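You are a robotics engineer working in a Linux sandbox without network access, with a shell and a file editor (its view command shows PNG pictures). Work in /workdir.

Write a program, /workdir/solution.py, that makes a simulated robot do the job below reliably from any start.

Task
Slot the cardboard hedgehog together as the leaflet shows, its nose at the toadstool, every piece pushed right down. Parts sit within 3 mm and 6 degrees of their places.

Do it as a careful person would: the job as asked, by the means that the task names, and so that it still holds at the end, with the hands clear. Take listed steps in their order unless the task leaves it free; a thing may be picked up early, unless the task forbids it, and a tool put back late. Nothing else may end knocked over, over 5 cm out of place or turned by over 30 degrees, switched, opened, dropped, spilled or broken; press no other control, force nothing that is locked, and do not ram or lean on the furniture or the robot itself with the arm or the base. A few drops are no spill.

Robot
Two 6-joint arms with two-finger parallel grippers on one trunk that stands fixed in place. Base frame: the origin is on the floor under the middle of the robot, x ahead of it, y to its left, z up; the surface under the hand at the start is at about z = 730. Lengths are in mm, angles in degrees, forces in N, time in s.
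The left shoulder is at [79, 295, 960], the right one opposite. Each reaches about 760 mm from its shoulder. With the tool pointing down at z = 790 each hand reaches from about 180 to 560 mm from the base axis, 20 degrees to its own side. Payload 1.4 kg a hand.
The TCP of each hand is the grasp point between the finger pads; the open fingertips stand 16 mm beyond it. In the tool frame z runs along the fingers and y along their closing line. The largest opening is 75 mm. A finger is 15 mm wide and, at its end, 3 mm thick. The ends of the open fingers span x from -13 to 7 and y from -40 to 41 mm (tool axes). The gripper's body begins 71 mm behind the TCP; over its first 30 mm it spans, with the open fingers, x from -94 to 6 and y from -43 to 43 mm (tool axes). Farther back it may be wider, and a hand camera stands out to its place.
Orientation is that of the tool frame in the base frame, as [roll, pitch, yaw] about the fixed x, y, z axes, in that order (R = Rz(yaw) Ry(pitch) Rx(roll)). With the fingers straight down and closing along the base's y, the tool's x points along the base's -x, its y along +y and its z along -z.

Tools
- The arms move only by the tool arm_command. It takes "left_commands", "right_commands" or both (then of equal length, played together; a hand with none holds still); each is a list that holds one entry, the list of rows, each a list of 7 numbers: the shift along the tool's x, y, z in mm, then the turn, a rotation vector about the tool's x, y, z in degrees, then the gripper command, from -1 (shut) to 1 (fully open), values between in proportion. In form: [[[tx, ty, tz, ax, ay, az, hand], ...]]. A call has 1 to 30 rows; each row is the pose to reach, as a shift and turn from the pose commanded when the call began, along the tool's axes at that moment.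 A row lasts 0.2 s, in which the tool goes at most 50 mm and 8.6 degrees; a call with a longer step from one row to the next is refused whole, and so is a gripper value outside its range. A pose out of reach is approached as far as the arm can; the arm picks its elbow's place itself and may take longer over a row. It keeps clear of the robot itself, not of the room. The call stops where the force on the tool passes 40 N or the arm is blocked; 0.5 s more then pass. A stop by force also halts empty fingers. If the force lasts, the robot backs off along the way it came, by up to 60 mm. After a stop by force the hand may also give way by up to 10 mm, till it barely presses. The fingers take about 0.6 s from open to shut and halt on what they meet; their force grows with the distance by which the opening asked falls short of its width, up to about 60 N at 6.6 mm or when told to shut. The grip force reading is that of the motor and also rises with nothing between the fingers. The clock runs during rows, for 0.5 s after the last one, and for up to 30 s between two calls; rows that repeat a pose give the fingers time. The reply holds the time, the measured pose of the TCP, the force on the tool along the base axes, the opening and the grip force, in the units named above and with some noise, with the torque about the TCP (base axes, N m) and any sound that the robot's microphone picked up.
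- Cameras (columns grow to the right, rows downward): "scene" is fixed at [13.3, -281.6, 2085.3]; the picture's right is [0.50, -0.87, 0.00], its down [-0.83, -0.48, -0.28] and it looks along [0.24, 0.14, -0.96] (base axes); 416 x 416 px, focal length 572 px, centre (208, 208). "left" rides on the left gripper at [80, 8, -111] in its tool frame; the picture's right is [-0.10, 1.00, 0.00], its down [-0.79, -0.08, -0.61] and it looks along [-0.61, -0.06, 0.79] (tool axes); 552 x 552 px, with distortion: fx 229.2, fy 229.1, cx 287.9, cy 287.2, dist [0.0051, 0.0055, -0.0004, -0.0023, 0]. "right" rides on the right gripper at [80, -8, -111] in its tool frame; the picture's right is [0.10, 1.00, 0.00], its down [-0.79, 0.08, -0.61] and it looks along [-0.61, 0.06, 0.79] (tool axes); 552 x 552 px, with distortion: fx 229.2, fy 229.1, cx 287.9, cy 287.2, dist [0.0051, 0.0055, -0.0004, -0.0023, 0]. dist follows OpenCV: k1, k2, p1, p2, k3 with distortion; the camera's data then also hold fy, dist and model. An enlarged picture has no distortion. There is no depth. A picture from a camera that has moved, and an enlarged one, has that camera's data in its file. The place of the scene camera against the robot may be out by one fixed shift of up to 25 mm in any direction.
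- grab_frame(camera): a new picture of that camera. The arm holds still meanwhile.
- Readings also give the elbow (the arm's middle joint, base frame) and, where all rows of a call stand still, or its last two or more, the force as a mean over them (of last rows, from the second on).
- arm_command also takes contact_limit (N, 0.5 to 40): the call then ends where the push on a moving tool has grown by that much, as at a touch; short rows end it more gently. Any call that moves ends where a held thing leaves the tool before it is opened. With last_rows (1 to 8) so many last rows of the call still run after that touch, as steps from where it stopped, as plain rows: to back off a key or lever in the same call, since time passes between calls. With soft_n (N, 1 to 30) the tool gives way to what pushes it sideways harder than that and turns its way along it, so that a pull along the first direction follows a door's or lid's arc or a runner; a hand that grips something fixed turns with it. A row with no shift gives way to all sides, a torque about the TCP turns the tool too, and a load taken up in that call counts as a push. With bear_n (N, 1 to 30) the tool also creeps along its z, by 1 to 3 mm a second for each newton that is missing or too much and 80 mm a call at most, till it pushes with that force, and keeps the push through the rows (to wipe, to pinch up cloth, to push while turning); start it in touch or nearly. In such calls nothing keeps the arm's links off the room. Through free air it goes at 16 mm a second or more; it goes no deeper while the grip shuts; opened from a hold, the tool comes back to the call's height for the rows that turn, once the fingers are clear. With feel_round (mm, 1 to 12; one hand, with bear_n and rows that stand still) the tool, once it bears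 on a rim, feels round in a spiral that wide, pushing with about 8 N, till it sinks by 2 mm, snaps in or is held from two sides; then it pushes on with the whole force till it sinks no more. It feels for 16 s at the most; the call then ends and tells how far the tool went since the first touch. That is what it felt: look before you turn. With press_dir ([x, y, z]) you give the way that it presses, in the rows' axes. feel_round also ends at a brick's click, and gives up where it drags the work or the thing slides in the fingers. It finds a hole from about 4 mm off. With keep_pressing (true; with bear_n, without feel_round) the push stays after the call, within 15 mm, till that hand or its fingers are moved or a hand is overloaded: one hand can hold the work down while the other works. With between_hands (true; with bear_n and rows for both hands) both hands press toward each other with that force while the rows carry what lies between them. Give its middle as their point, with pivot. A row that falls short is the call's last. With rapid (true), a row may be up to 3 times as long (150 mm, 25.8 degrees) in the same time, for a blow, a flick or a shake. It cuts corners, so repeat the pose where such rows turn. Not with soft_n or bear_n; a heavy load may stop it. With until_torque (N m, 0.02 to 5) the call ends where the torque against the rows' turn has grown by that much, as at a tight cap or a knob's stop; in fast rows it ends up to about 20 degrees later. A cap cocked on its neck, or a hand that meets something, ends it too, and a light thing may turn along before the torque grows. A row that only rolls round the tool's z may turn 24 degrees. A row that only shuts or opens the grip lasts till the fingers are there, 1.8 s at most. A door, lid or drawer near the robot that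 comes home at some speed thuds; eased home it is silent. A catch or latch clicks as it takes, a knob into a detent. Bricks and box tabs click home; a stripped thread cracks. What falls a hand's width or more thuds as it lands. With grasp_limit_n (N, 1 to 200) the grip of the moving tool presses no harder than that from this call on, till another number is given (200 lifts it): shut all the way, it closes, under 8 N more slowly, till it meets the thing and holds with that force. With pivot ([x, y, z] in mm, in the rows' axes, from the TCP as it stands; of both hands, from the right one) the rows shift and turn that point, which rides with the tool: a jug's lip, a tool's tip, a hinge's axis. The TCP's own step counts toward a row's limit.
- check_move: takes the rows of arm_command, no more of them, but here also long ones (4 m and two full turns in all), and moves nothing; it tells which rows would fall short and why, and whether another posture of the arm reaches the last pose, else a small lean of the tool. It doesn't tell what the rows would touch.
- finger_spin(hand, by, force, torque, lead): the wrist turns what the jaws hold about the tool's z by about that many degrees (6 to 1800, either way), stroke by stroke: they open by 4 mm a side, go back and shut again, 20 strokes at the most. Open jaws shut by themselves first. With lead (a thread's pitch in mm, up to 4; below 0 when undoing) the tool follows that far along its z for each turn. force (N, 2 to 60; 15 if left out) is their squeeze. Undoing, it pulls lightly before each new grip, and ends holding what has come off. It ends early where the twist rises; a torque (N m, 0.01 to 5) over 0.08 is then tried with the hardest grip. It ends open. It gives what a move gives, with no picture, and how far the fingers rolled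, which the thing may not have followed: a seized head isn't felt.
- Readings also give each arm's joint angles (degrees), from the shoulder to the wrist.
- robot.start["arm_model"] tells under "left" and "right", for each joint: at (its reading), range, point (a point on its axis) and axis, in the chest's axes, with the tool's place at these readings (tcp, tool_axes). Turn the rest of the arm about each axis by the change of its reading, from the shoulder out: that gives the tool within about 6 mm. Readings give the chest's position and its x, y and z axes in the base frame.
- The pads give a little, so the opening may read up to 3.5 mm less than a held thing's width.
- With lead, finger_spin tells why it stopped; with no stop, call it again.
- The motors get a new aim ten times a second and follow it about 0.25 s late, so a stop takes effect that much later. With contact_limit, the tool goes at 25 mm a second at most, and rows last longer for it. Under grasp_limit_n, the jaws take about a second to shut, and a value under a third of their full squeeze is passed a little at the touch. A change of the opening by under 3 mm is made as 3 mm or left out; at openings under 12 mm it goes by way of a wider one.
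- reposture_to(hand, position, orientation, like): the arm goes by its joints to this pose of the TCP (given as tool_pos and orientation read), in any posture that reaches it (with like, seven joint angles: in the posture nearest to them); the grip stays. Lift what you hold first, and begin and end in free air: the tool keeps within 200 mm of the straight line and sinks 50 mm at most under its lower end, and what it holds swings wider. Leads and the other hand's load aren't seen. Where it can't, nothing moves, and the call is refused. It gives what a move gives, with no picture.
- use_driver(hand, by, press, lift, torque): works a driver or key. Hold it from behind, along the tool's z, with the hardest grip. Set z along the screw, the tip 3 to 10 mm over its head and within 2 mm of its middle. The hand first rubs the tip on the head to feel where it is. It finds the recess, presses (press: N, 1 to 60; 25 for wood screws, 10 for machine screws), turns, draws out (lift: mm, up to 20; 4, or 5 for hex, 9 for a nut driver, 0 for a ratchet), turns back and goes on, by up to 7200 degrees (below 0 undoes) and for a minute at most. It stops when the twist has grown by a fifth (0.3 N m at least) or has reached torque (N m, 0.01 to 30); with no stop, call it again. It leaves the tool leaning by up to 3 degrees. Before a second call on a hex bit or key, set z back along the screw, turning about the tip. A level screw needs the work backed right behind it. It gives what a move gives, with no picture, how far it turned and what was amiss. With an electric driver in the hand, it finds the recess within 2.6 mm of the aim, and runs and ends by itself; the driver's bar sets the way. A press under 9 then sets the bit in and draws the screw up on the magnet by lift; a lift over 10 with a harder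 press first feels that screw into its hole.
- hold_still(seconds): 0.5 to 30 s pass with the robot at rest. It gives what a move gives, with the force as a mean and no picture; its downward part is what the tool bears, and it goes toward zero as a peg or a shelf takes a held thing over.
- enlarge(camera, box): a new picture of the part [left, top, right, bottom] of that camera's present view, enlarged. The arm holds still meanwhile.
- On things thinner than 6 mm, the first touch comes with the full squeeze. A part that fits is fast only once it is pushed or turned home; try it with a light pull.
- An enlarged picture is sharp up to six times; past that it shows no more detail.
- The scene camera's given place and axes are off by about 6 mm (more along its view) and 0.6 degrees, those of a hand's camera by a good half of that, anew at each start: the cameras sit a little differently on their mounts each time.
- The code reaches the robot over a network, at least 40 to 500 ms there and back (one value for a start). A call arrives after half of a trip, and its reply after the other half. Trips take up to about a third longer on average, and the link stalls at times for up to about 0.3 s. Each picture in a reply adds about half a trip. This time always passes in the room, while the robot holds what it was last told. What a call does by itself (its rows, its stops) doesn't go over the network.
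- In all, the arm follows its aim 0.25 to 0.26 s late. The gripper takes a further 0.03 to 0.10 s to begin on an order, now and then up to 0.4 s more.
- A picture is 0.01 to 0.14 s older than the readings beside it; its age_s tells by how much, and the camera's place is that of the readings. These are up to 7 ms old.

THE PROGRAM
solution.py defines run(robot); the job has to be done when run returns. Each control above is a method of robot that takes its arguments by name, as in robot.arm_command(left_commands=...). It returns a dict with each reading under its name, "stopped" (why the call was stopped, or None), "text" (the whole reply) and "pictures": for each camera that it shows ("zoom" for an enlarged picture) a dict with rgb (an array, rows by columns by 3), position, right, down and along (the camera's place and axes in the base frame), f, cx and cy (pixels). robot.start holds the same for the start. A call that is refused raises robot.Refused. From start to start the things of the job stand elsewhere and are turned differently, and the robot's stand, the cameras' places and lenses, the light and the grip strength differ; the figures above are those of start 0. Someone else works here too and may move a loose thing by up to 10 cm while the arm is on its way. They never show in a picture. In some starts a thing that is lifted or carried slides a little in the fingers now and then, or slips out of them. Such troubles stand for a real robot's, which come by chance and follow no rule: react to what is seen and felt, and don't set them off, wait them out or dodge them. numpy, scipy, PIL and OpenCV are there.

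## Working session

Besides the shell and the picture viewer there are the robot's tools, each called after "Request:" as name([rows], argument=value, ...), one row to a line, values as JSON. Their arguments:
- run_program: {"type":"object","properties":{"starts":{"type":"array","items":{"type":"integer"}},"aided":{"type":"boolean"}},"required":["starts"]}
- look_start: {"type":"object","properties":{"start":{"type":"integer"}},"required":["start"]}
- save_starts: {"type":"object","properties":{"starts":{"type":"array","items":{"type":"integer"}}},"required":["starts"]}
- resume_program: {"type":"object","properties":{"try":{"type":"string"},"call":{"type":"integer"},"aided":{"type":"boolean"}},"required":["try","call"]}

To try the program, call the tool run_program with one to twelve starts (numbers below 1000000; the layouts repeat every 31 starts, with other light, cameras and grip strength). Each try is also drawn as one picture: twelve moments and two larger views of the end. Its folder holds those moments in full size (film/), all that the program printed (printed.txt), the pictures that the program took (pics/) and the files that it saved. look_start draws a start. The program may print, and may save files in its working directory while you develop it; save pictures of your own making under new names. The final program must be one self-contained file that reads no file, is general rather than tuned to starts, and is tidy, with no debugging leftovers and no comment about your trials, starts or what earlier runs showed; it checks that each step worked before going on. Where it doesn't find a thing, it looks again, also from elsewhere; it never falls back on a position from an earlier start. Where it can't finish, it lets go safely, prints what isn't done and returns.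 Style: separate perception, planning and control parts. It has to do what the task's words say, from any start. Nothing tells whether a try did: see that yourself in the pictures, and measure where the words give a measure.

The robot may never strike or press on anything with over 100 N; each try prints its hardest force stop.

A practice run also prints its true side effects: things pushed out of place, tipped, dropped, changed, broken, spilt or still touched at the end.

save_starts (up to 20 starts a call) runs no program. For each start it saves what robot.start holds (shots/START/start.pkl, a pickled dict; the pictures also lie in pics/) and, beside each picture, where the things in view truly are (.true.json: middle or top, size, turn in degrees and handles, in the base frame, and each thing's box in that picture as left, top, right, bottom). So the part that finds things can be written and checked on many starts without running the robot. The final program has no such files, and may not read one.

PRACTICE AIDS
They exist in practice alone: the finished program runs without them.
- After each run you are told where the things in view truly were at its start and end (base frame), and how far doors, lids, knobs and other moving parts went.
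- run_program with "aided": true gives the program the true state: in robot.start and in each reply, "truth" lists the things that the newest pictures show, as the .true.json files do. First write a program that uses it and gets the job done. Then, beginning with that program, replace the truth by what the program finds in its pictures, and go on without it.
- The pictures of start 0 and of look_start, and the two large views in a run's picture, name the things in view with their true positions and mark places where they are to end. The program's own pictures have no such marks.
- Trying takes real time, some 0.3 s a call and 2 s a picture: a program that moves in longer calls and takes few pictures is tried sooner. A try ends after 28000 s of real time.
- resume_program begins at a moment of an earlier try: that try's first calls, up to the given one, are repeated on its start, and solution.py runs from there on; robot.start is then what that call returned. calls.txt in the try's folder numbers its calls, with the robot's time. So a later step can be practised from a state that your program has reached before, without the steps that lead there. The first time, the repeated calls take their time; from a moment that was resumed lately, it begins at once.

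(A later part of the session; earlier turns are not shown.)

Request:
run_program(starts=[30497,458407,46555,637808,275734,135208,716716,179453,742313,762381,580311,937425])

```text
start 30497: the program ran to its end; ended at 1052 s after 584 calls; force stops 0; side effects: none; picture: runs/044_start30497/film.png
truly, at the start (base frame, mm): leg arch middle [550.0, 310.0, 778.0], turned -90.0 degrees; leg arch middle [550.0, -310.0, 778.0], turned -90.0 degrees; hedgehog flank middle [400.0, 7.0, 773.0], turned -90.0 degrees; hedgehog flank middle [345.0, 7.0, 773.0], turned -90.0 degrees; yellow spiny rib middle [550.0, 220.0, 777.0], turned -90.0 degrees; orange spiny rib middle [550.0, 175.0, 781.0], turned -90.0 degrees; red spiny rib middle [385.0, 265.0, 785.0], turned -90.0 degrees; brown spiny rib middle [385.0, 175.0, 788.0], turned -90.0 degrees; brown spiny rib middle [385.0, -265.0, 788.0], turned -90.0 degrees; red spiny rib middle [385.0, -175.0, 785.0], turned -90.0 degrees; orange spiny rib middle [550.0, -220.0, 781.0], turned -90.0 degrees; yellow spiny rib middle [385.0, -220.0, 777.0], turned -90.0 degrees; ear piece middle [550.0, 265.0, 775.0], turned -90.0 degrees; nose piece middle [550.0, -175.0, 767.0], turned -90.0 degrees; card apple middle [385.0, -310.0, 783.0], turned 0.0 degrees; card toadstool middle [385.0, 310.0, 776.0], turned 0.0 degrees
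truly, at the end (base frame, mm): leg arch middle [524.0, 46.0, 785.0], turned -90.0 degrees; hedgehog flank middle [513.0, 7.0, 813.0], turned -90.0 degrees; hedgehog flank middle [535.0, 7.0, 813.0], turned -90.0 degrees; yellow spiny rib middle [524.0, 58.0, 832.0], turned -90.0 degrees; orange spiny rib middle [524.0, 34.0, 836.0], turned -90.0 degrees; red spiny rib middle [524.0, 11.0, 840.0], turned -90.0 degrees; brown spiny rib middle [524.0, -11.0, 844.0], turned -90.0 degrees; brown spiny rib middle [524.0, -34.0, 844.0], turned -90.0 degrees; red spiny rib middle [523.0, -57.0, 840.0], turned -90.0 degrees; orange spiny rib middle [523.0, -80.0, 836.0], turned -90.0 degrees; yellow spiny rib middle [523.0, -104.0, 832.0], turned -90.0 degrees; ear piece middle [524.0, 81.0, 833.0], turned -90.0 degrees; nose piece middle [525.0, 124.0, 814.0], turned -91.0 degrees; card apple middle [524.0, -23.0, 885.0], turned 90.0 degrees; card toadstool middle [477.0, 112.0, 783.0], turned -90.0 degrees
The hedgehog is complete.

start 458407: the program ran to its end; ended at 961 s after 587 calls; force stops 0; side effects: none; picture: runs/044_start458407/film.png
truly, at the start (base frame, mm): leg arch middle [500.0, 310.0, 778.0], turned -90.0 degrees; leg arch middle [500.0, -310.0, 778.0], turned -90.0 degrees; hedgehog flank middle [350.0, 7.0, 773.0], turned -90.0 degrees; hedgehog flank middle [295.0, 7.0, 773.0], turned -90.0 degrees; yellow spiny rib middle [500.0, 220.0, 777.0], turned -90.0 degrees; orange spiny rib middle [500.0, 175.0, 781.0], turned -90.0 degrees; red spiny rib middle [335.0, 265.0, 785.0], turned -90.0 degrees; brown spiny rib middle [335.0, 175.0, 788.0], turned -90.0 degrees; brown spiny rib middle [335.0, -265.0, 788.0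], turned -90.0 degrees; red spiny rib middle [335.0, -175.0, 785.0], turned -90.0 degrees; orange spiny rib middle [500.0, -220.0, 781.0], turned -90.0 degrees; yellow spiny rib middle [335.0, -220.0, 777.0], turned -90.0 degrees; ear piece middle [500.0, 265.0, 775.0], turned -90.0 degrees; nose piece middle [500.0, -175.0, 767.0], turned -90.0 degrees; card apple middle [335.0, -310.0, 783.0], turned 0.0 degrees; card toadstool middle [335.0, 310.0, 776.0], turned 0.0 degrees
truly, at the end (base frame, mm): leg arch middle [474.0, 46.0, 785.0], turned -90.0 degrees; leg arch middle [474.0, -69.0, 785.0], turned -90.0 degrees; hedgehog flank middle [463.0, 7.0, 813.0], turned -90.0 degrees; hedgehog flank middle [485.0, 7.0, 813.0], turned -90.0 degrees; yellow spiny rib middle [474.0, 58.0, 832.0], turned -90.0 degrees; orange spiny rib middle [474.0, 35.0, 836.0], turned -90.0 degrees; red spiny rib middle [474.0, 12.0, 840.0], turned -90.0 degrees; brown spiny rib middle [474.0, -11.0, 844.0], turned -90.0 degrees; brown spiny rib middle [474.0, -34.0, 844.0], turned -90.0 degrees; red spiny rib middle [474.0, -57.0, 840.0], turned -90.0 degrees; orange spiny rib middle [474.0, -80.0, 836.0], turned -90.0 degrees; yellow spiny rib middle [474.0, -103.0, 832.0], turned -90.0 degrees; ear piece middle [474.0, 81.0, 833.0], turned -90.0 degrees; nose piece middle [474.0, 125.0, 814.0], turned -90.0 degrees; card apple middle [474.0, -22.0, 885.0], turned 90.0 degrees; card toadstool middle [428.0, 112.0, 783.0], turned -90.0 degrees
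The hedgehog is complete.

start 46555: the program ran to its end; ended at 994 s after 582 calls; force stops 0; side effects: none; picture: runs/044_start46555/film.png
truly, at the start (base frame, mm): leg arch middle [550.0, 310.0, 778.0], turned -90.0 degrees; leg arch middle [550.0, -310.0, 778.0], turned -90.0 degrees; hedgehog flank middle [400.0, 7.0, 773.0], turned -90.0 degrees; hedgehog flank middle [345.0, 7.0, 773.0], turned -90.0 degrees; yellow spiny rib middle [550.0, 220.0, 777.0], turned -90.0 degrees; orange spiny rib middle [550.0, 175.0, 781.0], turned -90.0 degrees; red spiny rib middle [385.0, 265.0, 785.0], turned -90.0 degrees; brown spiny rib middle [385.0, 175.0, 788.0], turned -90.0 degrees; brown spiny rib middle [385.0, -265.0, 788.0], turned -90.0 degrees; red spiny rib middle [385.0, -175.0, 785.0], turned -90.0 degrees; orange spiny rib middle [550.0, -220.0, 781.0], turned -90.0 degrees; yellow spiny rib middle [385.0, -220.0, 777.0], turned -90.0 degrees; ear piece middle [550.0, 265.0, 775.0], turned -90.0 degrees; nose piece middle [550.0, -175.0, 767.0], turned -90.0 degrees; card apple middle [385.0, -310.0, 783.0], turned 0.0 degrees; card toadstool middle [385.0, 310.0, 776.0], turned 0.0 degrees
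truly, at the end (base frame, mm): leg arch middle [523.0, 47.0, 785.0], turned -90.0 degrees; hedgehog flank middle [512.0, 8.0, 813.0], turned -90.0 degrees; hedgehog flank middle [534.0, 8.0, 813.0], turned -90.0 degrees; yellow spiny rib middle [523.0, 59.0, 832.0], turned -90.0 degrees; orange spiny rib middle [523.0, 36.0, 836.0], turned -90.0 degrees; red spiny rib middle [523.0, 13.0, 840.0], turned -89.0 degrees; brown spiny rib middle [523.0, -11.0, 844.0], turned -90.0 degrees; brown spiny rib middle [523.0, -33.0, 844.0], turned -89.0 degrees; red spiny rib middle [523.0, -56.0, 840.0], turned -90.0 degrees; orange spiny rib middle [523.0, -79.0, 836.0], turned -90.0 degrees; yellow spiny rib middle [523.0, -103.0, 832.0], turned -90.0 degrees; ear piece middle [523.0, 82.0, 833.0], turned -90.0 degrees; nose piece middle [523.0, 125.0, 814.0], turned -90.0 degrees; card apple middle [523.0, -22.0, 885.0], turned 91.0 degrees
The hedgehog is complete.

start 637808: the program ran to its end; ended at 898 s after 587 calls; force stops 0; side effects: none; picture: runs/044_start637808/film.png
truly, at the start (base frame, mm): leg arch middle [550.0, 210.0, 778.0], turned -90.0 degrees; leg arch middle [550.0, -410.0, 778.0], turned -90.0 degrees; hedgehog flank middle [400.0, -93.0, 773.0], turned -90.0 degrees; hedgehog flank middle [345.0, -93.0, 773.0], turned -90.0 degrees; yellow spiny rib middle [550.0, 120.0, 777.0], turned -90.0 degrees; orange spiny rib middle [550.0, 75.0, 781.0], turned -90.0 degrees; red spiny rib middle [385.0, 165.0, 785.0], turned -90.0 degrees; brown spiny rib middle [385.0, 75.0, 788.0], turned -90.0 degrees; brown spiny rib middle [385.0, -365.0, 788.0], turned -90.0 degrees; red spiny rib middle [385.0, -275.0, 785.0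], turned -90.0 degrees; orange spiny rib middle [550.0, -320.0, 781.0], turned -90.0 degrees; yellow spiny rib middle [385.0, -320.0, 777.0], turned -90.0 degrees; ear piece middle [550.0, 165.0, 775.0], turned -90.0 degrees; nose piece middle [550.0, -275.0, 767.0], turned -90.0 degrees; card apple middle [385.0, -410.0, 783.0], turned 0.0 degrees; card toadstool middle [385.0, 210.0, 776.0], turned 0.0 degrees
truly, at the end (base frame, mm): leg arch middle [523.0, -53.0, 785.0], turned -90.0 degrees; leg arch middle [524.0, -168.0, 785.0], turned -90.0 degrees; hedgehog flank middle [513.0, -92.0, 813.0], turned -90.0 degrees; hedgehog flank middle [535.0, -92.0, 813.0], turned -90.0 degrees; yellow spiny rib middle [523.0, -42.0, 832.0], turned -90.0 degrees; orange spiny rib middle [523.0, -65.0, 836.0], turned -90.0 degrees; red spiny rib middle [524.0, -156.0, 840.0], turned -90.0 degrees; brown spiny rib middle [524.0, -110.0, 844.0], turned -90.0 degrees; brown spiny rib middle [524.0, -133.0, 844.0], turned -90.0 degrees; red spiny rib middle [523.0, -88.0, 840.0], turned -90.0 degrees; orange spiny rib middle [524.0, -180.0, 836.0], turned -90.0 degrees; yellow spiny rib middle [524.0, -202.0, 832.0], turned -90.0 degrees; ear piece middle [523.0, -19.0, 833.0], turned -90.0 degrees; nose piece middle [523.0, 25.0, 814.0], turned -90.0 degrees; card apple middle [524.0, -122.0, 885.0], turned 90.0 degrees; card toadstool middle [476.0, 13.0, 783.0], turned -90.0 degrees
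The hedgehog is complete.

start 275734: the program ran to its end; ended at 898 s after 604 calls; force stops 0; side effects: none; picture: runs/044_start275734/film.png
truly, at the start (base frame, mm): leg arch middle [500.0, 210.0, 778.0], turned -90.0 degrees; leg arch middle [500.0, -410.0, 778.0], turned -90.0 degrees; hedgehog flank middle [350.0, -93.0, 773.0], turned -90.0 degrees; hedgehog flank middle [295.0, -93.0, 773.0], turned -90.0 degrees; yellow spiny rib middle [500.0, 120.0, 777.0], turned -90.0 degrees; orange spiny rib middle [500.0, 75.0, 781.0], turned -90.0 degrees; red spiny rib middle [335.0, 165.0, 785.0], turned -90.0 degrees; brown spiny rib middle [335.0, 75.0, 788.0], turned -90.0 degrees; brown spiny rib middle [335.0, -365.0, 788.0], turned -90.0 degrees; red spiny rib middle [335.0, -275.0, 785.0], turned -90.0 degrees; orange spiny rib middle [500.0, -320.0, 781.0], turned -90.0 degrees; yellow spiny rib middle [335.0, -320.0, 777.0], turned -90.0 degrees; ear piece middle [500.0, 165.0, 775.0], turned -90.0 degrees; nose piece middle [500.0, -275.0, 767.0], turned -90.0 degrees; card apple middle [335.0, -410.0, 783.0], turned 0.0 degrees; card toadstool middle [335.0, 210.0, 776.0], turned 0.0 degrees
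truly, at the end (base frame, mm): leg arch middle [474.0, -53.0, 785.0], turned -90.0 degrees; leg arch middle [474.0, -168.0, 785.0], turned -90.0 degrees; hedgehog flank middle [485.0, -92.0, 813.0], turned -90.0 degrees; hedgehog flank middle [463.0, -92.0, 813.0], turned -90.0 degrees; yellow spiny rib middle [474.0, -42.0, 832.0], turned -90.0 degrees; orange spiny rib middle [474.0, -65.0, 836.0], turned -90.0 degrees; red spiny rib middle [474.0, -157.0, 840.0], turned -90.0 degrees; brown spiny rib middle [474.0, -111.0, 844.0], turned -90.0 degrees; brown spiny rib middle [474.0, -134.0, 844.0], turned -90.0 degrees; red spiny rib middle [474.0, -88.0, 840.0], turned -90.0 degrees; orange spiny rib middle [474.0, -180.0, 836.0], turned -90.0 degrees; yellow spiny rib middle [473.0, -203.0, 832.0], turned -90.0 degrees; ear piece middle [475.0, -19.0, 833.0], turned -90.0 degrees; nose piece middle [474.0, 25.0, 814.0], turned -90.0 degrees; card apple middle [474.0, -122.0, 885.0], turned -90.0 degrees; card toadstool middle [427.0, 12.0, 783.0], turned -90.0 degrees
The hedgehog is complete.

start 135208: the program ran to its end; ended at 903 s after 579 calls; force stops 0; side effects: none; picture: runs/044_start135208/film.png
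truly, at the start (base frame, mm): leg arch middle [550.0, 260.0, 778.0], turned -90.0 degrees; leg arch middle [550.0, -360.0, 778.0], turned -90.0 degrees; hedgehog flank middle [400.0, -43.0, 773.0], turned -90.0 degrees; hedgehog flank middle [345.0, -43.0, 773.0], turned -90.0 degrees; yellow spiny rib middle [550.0, 170.0, 777.0], turned -90.0 degrees; orange spiny rib middle [550.0, 125.0, 781.0], turned -90.0 degrees; red spiny rib middle [385.0, 215.0, 785.0], turned -90.0 degrees; brown spiny rib middle [385.0, 125.0, 788.0], turned -90.0 degrees; brown spiny rib middle [385.0, -315.0, 788.0], turned -90.0 degrees; red spiny rib middle [385.0, -225.0, 785.0], turned -90.0 degrees; orange spiny rib middle [550.0, -270.0, 781.0], turned -90.0 degrees; yellow spiny rib middle [385.0, -270.0, 777.0], turned -90.0 degrees; ear piece middle [550.0, 215.0, 775.0], turned -90.0 degrees; nose piece middle [550.0, -225.0, 767.0], turned -90.0 degrees; card apple middle [385.0, -360.0, 783.0], turned 0.0 degrees; card toadstool middle [385.0, 260.0, 776.0], turned 0.0 degrees
truly, at the end (base frame, mm): leg arch middle [523.0, -4.0, 785.0], turned -90.0 degrees; leg arch middle [524.0, -119.0, 785.0], turned -90.0 degrees; hedgehog flank middle [513.0, -43.0, 813.0], turned -90.0 degrees; hedgehog flank middle [535.0, -43.0, 813.0], turned -90.0 degrees; yellow spiny rib middle [524.0, 7.0, 832.0], turned -89.0 degrees; orange spiny rib middle [524.0, -16.0, 836.0], turned -90.0 degrees; red spiny rib middle [524.0, -38.0, 840.0], turned -90.0 degrees; brown spiny rib middle [523.0, -85.0, 844.0], turned -90.0 degrees; brown spiny rib middle [523.0, -61.0, 844.0], turned -90.0 degrees; red spiny rib middle [524.0, -107.0, 840.0], turned -90.0 degrees; orange spiny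 rib middle [524.0, -130.0, 836.0], turned -90.0 degrees; yellow spiny rib middle [524.0, -153.0, 832.0], turned -90.0 degrees; ear piece middle [523.0, 30.0, 833.0], turned -90.0 degrees; nose piece middle [523.0, 74.0, 814.0], turned -90.0 degrees; card apple middle [523.0, -73.0, 885.0], turned 90.0 degrees; card toadstool middle [477.0, 62.0, 783.0], turned -90.0 degrees
The hedgehog is complete.

start 716716: the program ran to its end; ended at 943 s after 575 calls; force stops 0; side effects: none; picture: runs/044_start716716/film.png
truly, at the start (base frame, mm): leg arch middle [500.0, 260.0, 778.0], turned -90.0 degrees; leg arch middle [500.0, -360.0, 778.0], turned -90.0 degrees; hedgehog flank middle [350.0, -43.0, 773.0], turned -90.0 degrees; hedgehog flank middle [295.0, -43.0, 773.0], turned -90.0 degrees; yellow spiny rib middle [500.0, 170.0, 777.0], turned -90.0 degrees; orange spiny rib middle [500.0, 125.0, 781.0], turned -90.0 degrees; red spiny rib middle [335.0, 215.0, 785.0], turned -90.0 degrees; brown spiny rib middle [335.0, 125.0, 788.0], turned -90.0 degrees; brown spiny rib middle [335.0, -315.0, 788.0], turned -90.0 degrees; red spiny rib middle [335.0, -225.0, 785.0], turned -90.0 degrees; orange spiny rib middle [500.0, -270.0, 781.0], turned -90.0 degrees; yellow spiny rib middle [335.0, -270.0, 777.0], turned -90.0 degrees; ear piece middle [500.0, 215.0, 775.0], turned -90.0 degrees; nose piece middle [500.0, -225.0, 767.0], turned -90.0 degrees; card apple middle [335.0, -360.0, 783.0], turned 0.0 degrees; card toadstool middle [335.0, 260.0, 776.0], turned 0.0 degrees
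truly, at the end (base frame, mm): leg arch middle [475.0, -4.0, 785.0], turned -90.0 degrees; leg arch middle [475.0, -119.0, 785.0], turned -90.0 degrees; hedgehog flank middle [486.0, -43.0, 813.0], turned -90.0 degrees; hedgehog flank middle [464.0, -43.0, 813.0], turned -90.0 degrees; yellow spiny rib middle [475.0, 8.0, 832.0], turned -90.0 degrees; orange spiny rib middle [475.0, -16.0, 836.0], turned -90.0 degrees; red spiny rib middle [475.0, -38.0, 840.0], turned -90.0 degrees; brown spiny rib middle [475.0, -61.0, 844.0], turned -90.0 degrees; brown spiny rib middle [475.0, -84.0, 844.0], turned -90.0 degrees; red spiny rib middle [474.0, -108.0, 840.0], turned -90.0 degrees; orange spiny rib middle [474.0, -130.0, 836.0], turned -90.0 degrees; yellow spiny rib middle [474.0, -154.0, 832.0], turned -90.0 degrees; ear piece middle [475.0, 31.0, 833.0], turned -90.0 degrees; nose piece middle [475.0, 74.0, 814.0], turned -90.0 degrees; card apple middle [475.0, -73.0, 885.0], turned 90.0 degrees; card toadstool middle [429.0, 62.0, 783.0], turned -90.0 degrees
The hedgehog is complete.

start 179453: the program ran to its end; ended at 925 s after 604 calls; force stops 0; side effects: none; picture: runs/044_start179453/film.png
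truly, at the start (base frame, mm): leg arch middle [500.0, 260.0, 778.0], turned -90.0 degrees; leg arch middle [500.0, -360.0, 778.0], turned -90.0 degrees; hedgehog flank middle [350.0, -43.0, 773.0], turned -90.0 degrees; hedgehog flank middle [295.0, -43.0, 773.0], turned -90.0 degrees; yellow spiny rib middle [500.0, 170.0, 777.0], turned -90.0 degrees; orange spiny rib middle [500.0, 125.0, 781.0], turned -90.0 degrees; red spiny rib middle [335.0, 215.0, 785.0], turned -90.0 degrees; brown spiny rib middle [335.0, 125.0, 788.0], turned -90.0 degrees; brown spiny rib middle [335.0, -315.0, 788.0], turned -90.0 degrees; red spiny rib middle [335.0, -225.0, 785.0], turned -90.0 degrees; orange spiny rib middle [500.0, -270.0, 781.0], turned -90.0 degrees; yellow spiny rib middle [335.0, -270.0, 777.0], turned -90.0 degrees; ear piece middle [500.0, 215.0, 775.0], turned -90.0 degrees; nose piece middle [500.0, -225.0, 767.0], turned -90.0 degrees; card apple middle [335.0, -360.0, 783.0], turned 0.0 degrees; card toadstool middle [335.0, 260.0, 776.0], turned 0.0 degrees
truly, at the end (base frame, mm): leg arch middle [474.0, -4.0, 785.0], turned -90.0 degrees; leg arch middle [474.0, -119.0, 785.0], turned -90.0 degrees; hedgehog flank middle [485.0, -43.0, 813.0], turned -90.0 degrees; hedgehog flank middle [463.0, -43.0, 813.0], turned -90.0 degrees; yellow spiny rib middle [474.0, 8.0, 832.0], turned -90.0 degrees; orange spiny rib middle [474.0, -15.0, 836.0], turned -90.0 degrees; red spiny rib middle [474.0, -38.0, 840.0], turned -90.0 degrees; brown spiny rib middle [474.0, -61.0, 844.0], turned -90.0 degrees; brown spiny rib middle [474.0, -84.0, 844.0], turned -90.0 degrees; red spiny rib middle [474.0, -107.0, 840.0], turned -90.0 degrees; orange spiny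 rib middle [474.0, -130.0, 836.0], turned -90.0 degrees; yellow spiny rib middle [474.0, -153.0, 832.0], turned -90.0 degrees; ear piece middle [474.0, 31.0, 833.0], turned -90.0 degrees; nose piece middle [474.0, 74.0, 814.0], turned -90.0 degrees; card apple middle [474.0, -73.0, 885.0], turned 90.0 degrees; card toadstool middle [428.0, 62.0, 783.0], turned -90.0 degrees
The hedgehog is complete.

start 742313: the program ran to its end; ended at 793 s after 572 calls; force stops 0; side effects: none; picture: runs/044_start742313/film.png
truly, at the start (base frame, mm): leg arch middle [550.0, 210.0, 778.0], turned -90.0 degrees; leg arch middle [550.0, -410.0, 778.0], turned -90.0 degrees; hedgehog flank middle [400.0, -93.0, 773.0], turned -90.0 degrees; hedgehog flank middle [345.0, -93.0, 773.0], turned -90.0 degrees; yellow spiny rib middle [550.0, 120.0, 777.0], turned -90.0 degrees; orange spiny rib middle [550.0, 75.0, 781.0], turned -90.0 degrees; red spiny rib middle [385.0, 165.0, 785.0], turned -90.0 degrees; brown spiny rib middle [385.0, 75.0, 788.0], turned -90.0 degrees; brown spiny rib middle [385.0, -365.0, 788.0], turned -90.0 degrees; red spiny rib middle [385.0, -275.0, 785.0], turned -90.0 degrees; orange spiny rib middle [550.0, -320.0, 781.0], turned -90.0 degrees; yellow spiny rib middle [385.0, -320.0, 777.0], turned -90.0 degrees; ear piece middle [550.0, 165.0, 775.0], turned -90.0 degrees; nose piece middle [550.0, -275.0, 767.0], turned -90.0 degrees; card apple middle [385.0, -410.0, 783.0], turned 0.0 degrees; card toadstool middle [385.0, 210.0, 776.0], turned 0.0 degrees
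truly, at the end (base frame, mm): leg arch middle [524.0, -53.0, 785.0], turned -90.0 degrees; leg arch middle [524.0, -168.0, 785.0], turned -90.0 degrees; hedgehog flank middle [513.0, -92.0, 813.0], turned -90.0 degrees; hedgehog flank middle [535.0, -92.0, 813.0], turned -90.0 degrees; yellow spiny rib middle [524.0, -42.0, 832.0], turned -90.0 degrees; orange spiny rib middle [524.0, -65.0, 836.0], turned -90.0 degrees; red spiny rib middle [524.0, -88.0, 840.0], turned -90.0 degrees; brown spiny rib middle [524.0, -111.0, 844.0], turned -90.0 degrees; brown spiny rib middle [524.0, -134.0, 844.0], turned -90.0 degrees; red spiny rib middle [523.0, -157.0, 840.0], turned -90.0 degrees; orange spiny rib middle [523.0, -180.0, 836.0], turned -90.0 degrees; yellow spiny rib middle [523.0, -203.0, 832.0], turned -90.0 degrees; ear piece middle [524.0, -19.0, 833.0], turned -90.0 degrees; nose piece middle [524.0, 25.0, 814.0], turned -90.0 degrees; card apple middle [524.0, -122.0, 885.0], turned 91.0 degrees; card toadstool middle [477.0, 13.0, 783.0], turned -89.0 degrees
The hedgehog is complete.

start 762381: the program ran to its end; ended at 818 s after 558 calls; force stops 0; side effects: none; picture: runs/044_start762381/film.png
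truly, at the start (base frame, mm): leg arch middle [500.0, 260.0, 778.0], turned -90.0 degrees; leg arch middle [500.0, -360.0, 778.0], turned -90.0 degrees; hedgehog flank middle [350.0, -43.0, 773.0], turned -90.0 degrees; hedgehog flank middle [295.0, -43.0, 773.0], turned -90.0 degrees; yellow spiny rib middle [500.0, 170.0, 777.0], turned -90.0 degrees; orange spiny rib middle [500.0, 125.0, 781.0], turned -90.0 degrees; red spiny rib middle [335.0, 215.0, 785.0], turned -90.0 degrees; brown spiny rib middle [335.0, 125.0, 788.0], turned -90.0 degrees; brown spiny rib middle [335.0, -315.0, 788.0], turned -90.0 degrees; red spiny rib middle [335.0, -225.0, 785.0], turned -90.0 degrees; orange spiny rib middle [500.0, -270.0, 781.0], turned -90.0 degrees; yellow spiny rib middle [335.0, -270.0, 777.0], turned -90.0 degrees; ear piece middle [500.0, 215.0, 775.0], turned -90.0 degrees; nose piece middle [500.0, -225.0, 767.0], turned -90.0 degrees; card apple middle [335.0, -360.0, 783.0], turned 0.0 degrees; card toadstool middle [335.0, 260.0, 776.0], turned 0.0 degrees
truly, at the end (base frame, mm): leg arch middle [474.0, -3.0, 785.0], turned -90.0 degrees; leg arch middle [474.0, -118.0, 785.0], turned -90.0 degrees; hedgehog flank middle [485.0, -42.0, 813.0], turned -90.0 degrees; hedgehog flank middle [463.0, -42.0, 813.0], turned -90.0 degrees; yellow spiny rib middle [475.0, 8.0, 832.0], turned -90.0 degrees; orange spiny rib middle [474.0, -15.0, 836.0], turned -90.0 degrees; red spiny rib middle [474.0, -38.0, 840.0], turned -90.0 degrees; brown spiny rib middle [474.0, -61.0, 844.0], turned -90.0 degrees; brown spiny rib middle [474.0, -84.0, 844.0], turned -90.0 degrees; red spiny rib middle [474.0, -107.0, 840.0], turned -90.0 degrees; orange spiny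 rib middle [474.0, -130.0, 836.0], turned -90.0 degrees; yellow spiny rib middle [474.0, -153.0, 832.0], turned -90.0 degrees; ear piece middle [475.0, 31.0, 833.0], turned -90.0 degrees; nose piece middle [475.0, 75.0, 814.0], turned -90.0 degrees; card apple middle [474.0, -73.0, 885.0], turned 90.0 degrees; card toadstool middle [428.0, 62.0, 783.0], turned -90.0 degrees
The hedgehog is complete.

start 580311: the program ran to its end; ended at 956 s after 601 calls; force stops 0; side effects: none; picture: runs/044_start580311/film.png
truly, at the start (base frame, mm): leg arch middle [450.0, 260.0, 778.0], turned -90.0 degrees; leg arch middle [450.0, -360.0, 778.0], turned -90.0 degrees; hedgehog flank middle [300.0, -43.0, 773.0], turned -90.0 degrees; hedgehog flank middle [245.0, -43.0, 773.0], turned -90.0 degrees; yellow spiny rib middle [450.0, 170.0, 777.0], turned -90.0 degrees; orange spiny rib middle [450.0, 125.0, 781.0], turned -90.0 degrees; red spiny rib middle [285.0, 215.0, 785.0], turned -90.0 degrees; brown spiny rib middle [285.0, 125.0, 788.0], turned -90.0 degrees; brown spiny rib middle [285.0, -315.0, 788.0], turned -90.0 degrees; red spiny rib middle [285.0, -225.0, 785.0], turned -90.0 degrees; orange spiny rib middle [450.0, -270.0, 781.0], turned -90.0 degrees; yellow spiny rib middle [285.0, -270.0, 777.0], turned -90.0 degrees; ear piece middle [450.0, 215.0, 775.0], turned -90.0 degrees; nose piece middle [450.0, -225.0, 767.0], turned -90.0 degrees; card apple middle [285.0, -360.0, 783.0], turned 0.0 degrees; card toadstool middle [285.0, 260.0, 776.0], turned 0.0 degrees
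truly, at the end (base frame, mm): leg arch middle [425.0, -4.0, 785.0], turned -90.0 degrees; leg arch middle [425.0, -119.0, 785.0], turned -90.0 degrees; hedgehog flank middle [436.0, -43.0, 813.0], turned -90.0 degrees; hedgehog flank middle [414.0, -43.0, 813.0], turned -90.0 degrees; yellow spiny rib middle [425.0, 8.0, 832.0], turned -90.0 degrees; orange spiny rib middle [425.0, -15.0, 836.0], turned -90.0 degrees; red spiny rib middle [425.0, -38.0, 840.0], turned -90.0 degrees; brown spiny rib middle [424.0, -61.0, 844.0], turned -90.0 degrees; brown spiny rib middle [424.0, -84.0, 844.0], turned -90.0 degrees; red spiny rib middle [424.0, -107.0, 840.0], turned -90.0 degrees; orange spiny rib middle [424.0, -130.0, 836.0], turned -90.0 degrees; yellow spiny rib middle [424.0, -153.0, 832.0], turned -90.0 degrees; ear piece middle [425.0, 31.0, 833.0], turned -90.0 degrees; nose piece middle [425.0, 74.0, 814.0], turned -90.0 degrees; card apple middle [424.0, -73.0, 885.0], turned 90.0 degrees; card toadstool middle [378.0, 62.0, 783.0], turned -90.0 degrees
The hedgehog is complete.

start 937425: the program ran to its end; ended at 860 s after 567 calls; force stops 0; side effects: none; picture: runs/044_start937425/film.png
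truly, at the start (base frame, mm): leg arch middle [500.0, 160.0, 778.0], turned -90.0 degrees; leg arch middle [500.0, -460.0, 778.0], turned -90.0 degrees; hedgehog flank middle [350.0, -143.0, 773.0], turned -90.0 degrees; hedgehog flank middle [295.0, -143.0, 773.0], turned -90.0 degrees; yellow spiny rib middle [500.0, 70.0, 777.0], turned -90.0 degrees; orange spiny rib middle [500.0, 25.0, 781.0], turned -90.0 degrees; red spiny rib middle [335.0, 115.0, 785.0], turned -90.0 degrees; brown spiny rib middle [335.0, 25.0, 788.0], turned -90.0 degrees; brown spiny rib middle [335.0, -415.0, 788.0], turned -90.0 degrees; red spiny rib middle [335.0, -325.0, 785.0], turned -90.0 degrees; orange spiny rib middle [500.0, -370.0, 781.0], turned -90.0 degrees; yellow spiny rib middle [335.0, -370.0, 777.0], turned -90.0 degrees; ear piece middle [500.0, 115.0, 775.0], turned -90.0 degrees; nose piece middle [500.0, -325.0, 767.0], turned -90.0 degrees; card apple middle [335.0, -460.0, 783.0], turned 0.0 degrees; card toadstool middle [335.0, 160.0, 776.0], turned 0.0 degrees
truly, at the end (base frame, mm): leg arch middle [475.0, -103.0, 785.0], turned -90.0 degrees; leg arch middle [474.0, -218.0, 785.0], turned -90.0 degrees; hedgehog flank middle [464.0, -142.0, 813.0], turned -90.0 degrees; hedgehog flank middle [486.0, -142.0, 813.0], turned -90.0 degrees; yellow spiny rib middle [475.0, -92.0, 832.0], turned -90.0 degrees; orange spiny rib middle [475.0, -115.0, 836.0], turned -90.0 degrees; red spiny rib middle [474.0, -138.0, 840.0], turned -90.0 degrees; brown spiny rib middle [474.0, -161.0, 844.0], turned -90.0 degrees; brown spiny rib middle [475.0, -183.0, 844.0], turned -90.0 degrees; red spiny rib middle [474.0, -207.0, 840.0], turned -90.0 degrees;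 orange spiny rib middle [474.0, -229.0, 836.0], turned -90.0 degrees; yellow spiny rib middle [474.0, -252.0, 832.0], turned -90.0 degrees; ear piece middle [475.0, -68.0, 833.0], turned -90.0 degrees; nose piece middle [475.0, -25.0, 814.0], turned -90.0 degrees; card apple middle [474.0, -172.0, 885.0], turned -90.0 degrees; card toadstool middle [428.0, -37.0, 783.0], turned -91.0 degrees
The hedgehog is complete.
```

```bash
cd /workdir && python3 dev/an.py 044 | cut -c1-220 | head -80; grep -c -E "MISHAP|RETRY|REPOST|UNSOUND|STOPPED" runs/044_*/log.txt
```

```text
135208 unsound 4 detours 0: take flank right [-4.5  3.  -0.3 -0.3  0.2 -0.1] [0.78]
179453 unsound 0 detours 1: RETRY (nose right)
275734 unsound 0 detours 1: take red rib right [ 3.1  0.1  0.1 -0.2 -0.2  0.1] [0.9]
30497 unsound 0 detours 1: 
458407 unsound 0 detours 1: 
46555 unsound 2 detours 1: take flank left [-1.   0.1  0.2 -0.3  0.1 -0. ] [0.44]
580311 unsound 0 detours 2: take toadstool left [ 2.6  1.8 -0.2  1.4  0.1 -0.7] [0.62]
637808 unsound 2 detours 1: 
716716 unsound 2 detours 1: 
742313 unsound 4 detours 0: 
762381 unsound 0 detours 0: 
937425 unsound 0 detours 0: took leg arch right [ 1.9  0.  -3.1  0.  -0.2 -0.1]
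sits 192 [1.2 1.7 1.4 1.  1.3 1.  1.  0.9] [0.3  0.25]
took [[0.5, 0.3, 0.6, 0.1, 0.1, 0.1], [1.8, 0.8, 2.5, 0.5, 0.4, 0.4], [1.9, 1.1, 3.1, 0.6, 0.5, 0.4]]
runs/044_start135208/log.txt:4
runs/044_start179453/log.txt:1
runs/044_start275734/log.txt:0
runs/044_start30497/log.txt:0
runs/044_start458407/log.txt:0
runs/044_start46555/log.txt:2
runs/044_start580311/log.txt:0
runs/044_start637808/log.txt:2
runs/044_start716716/log.txt:2
runs/044_start742313/log.txt:4
runs/044_start762381/log.txt:0
runs/044_start937425/log.txt:0
```

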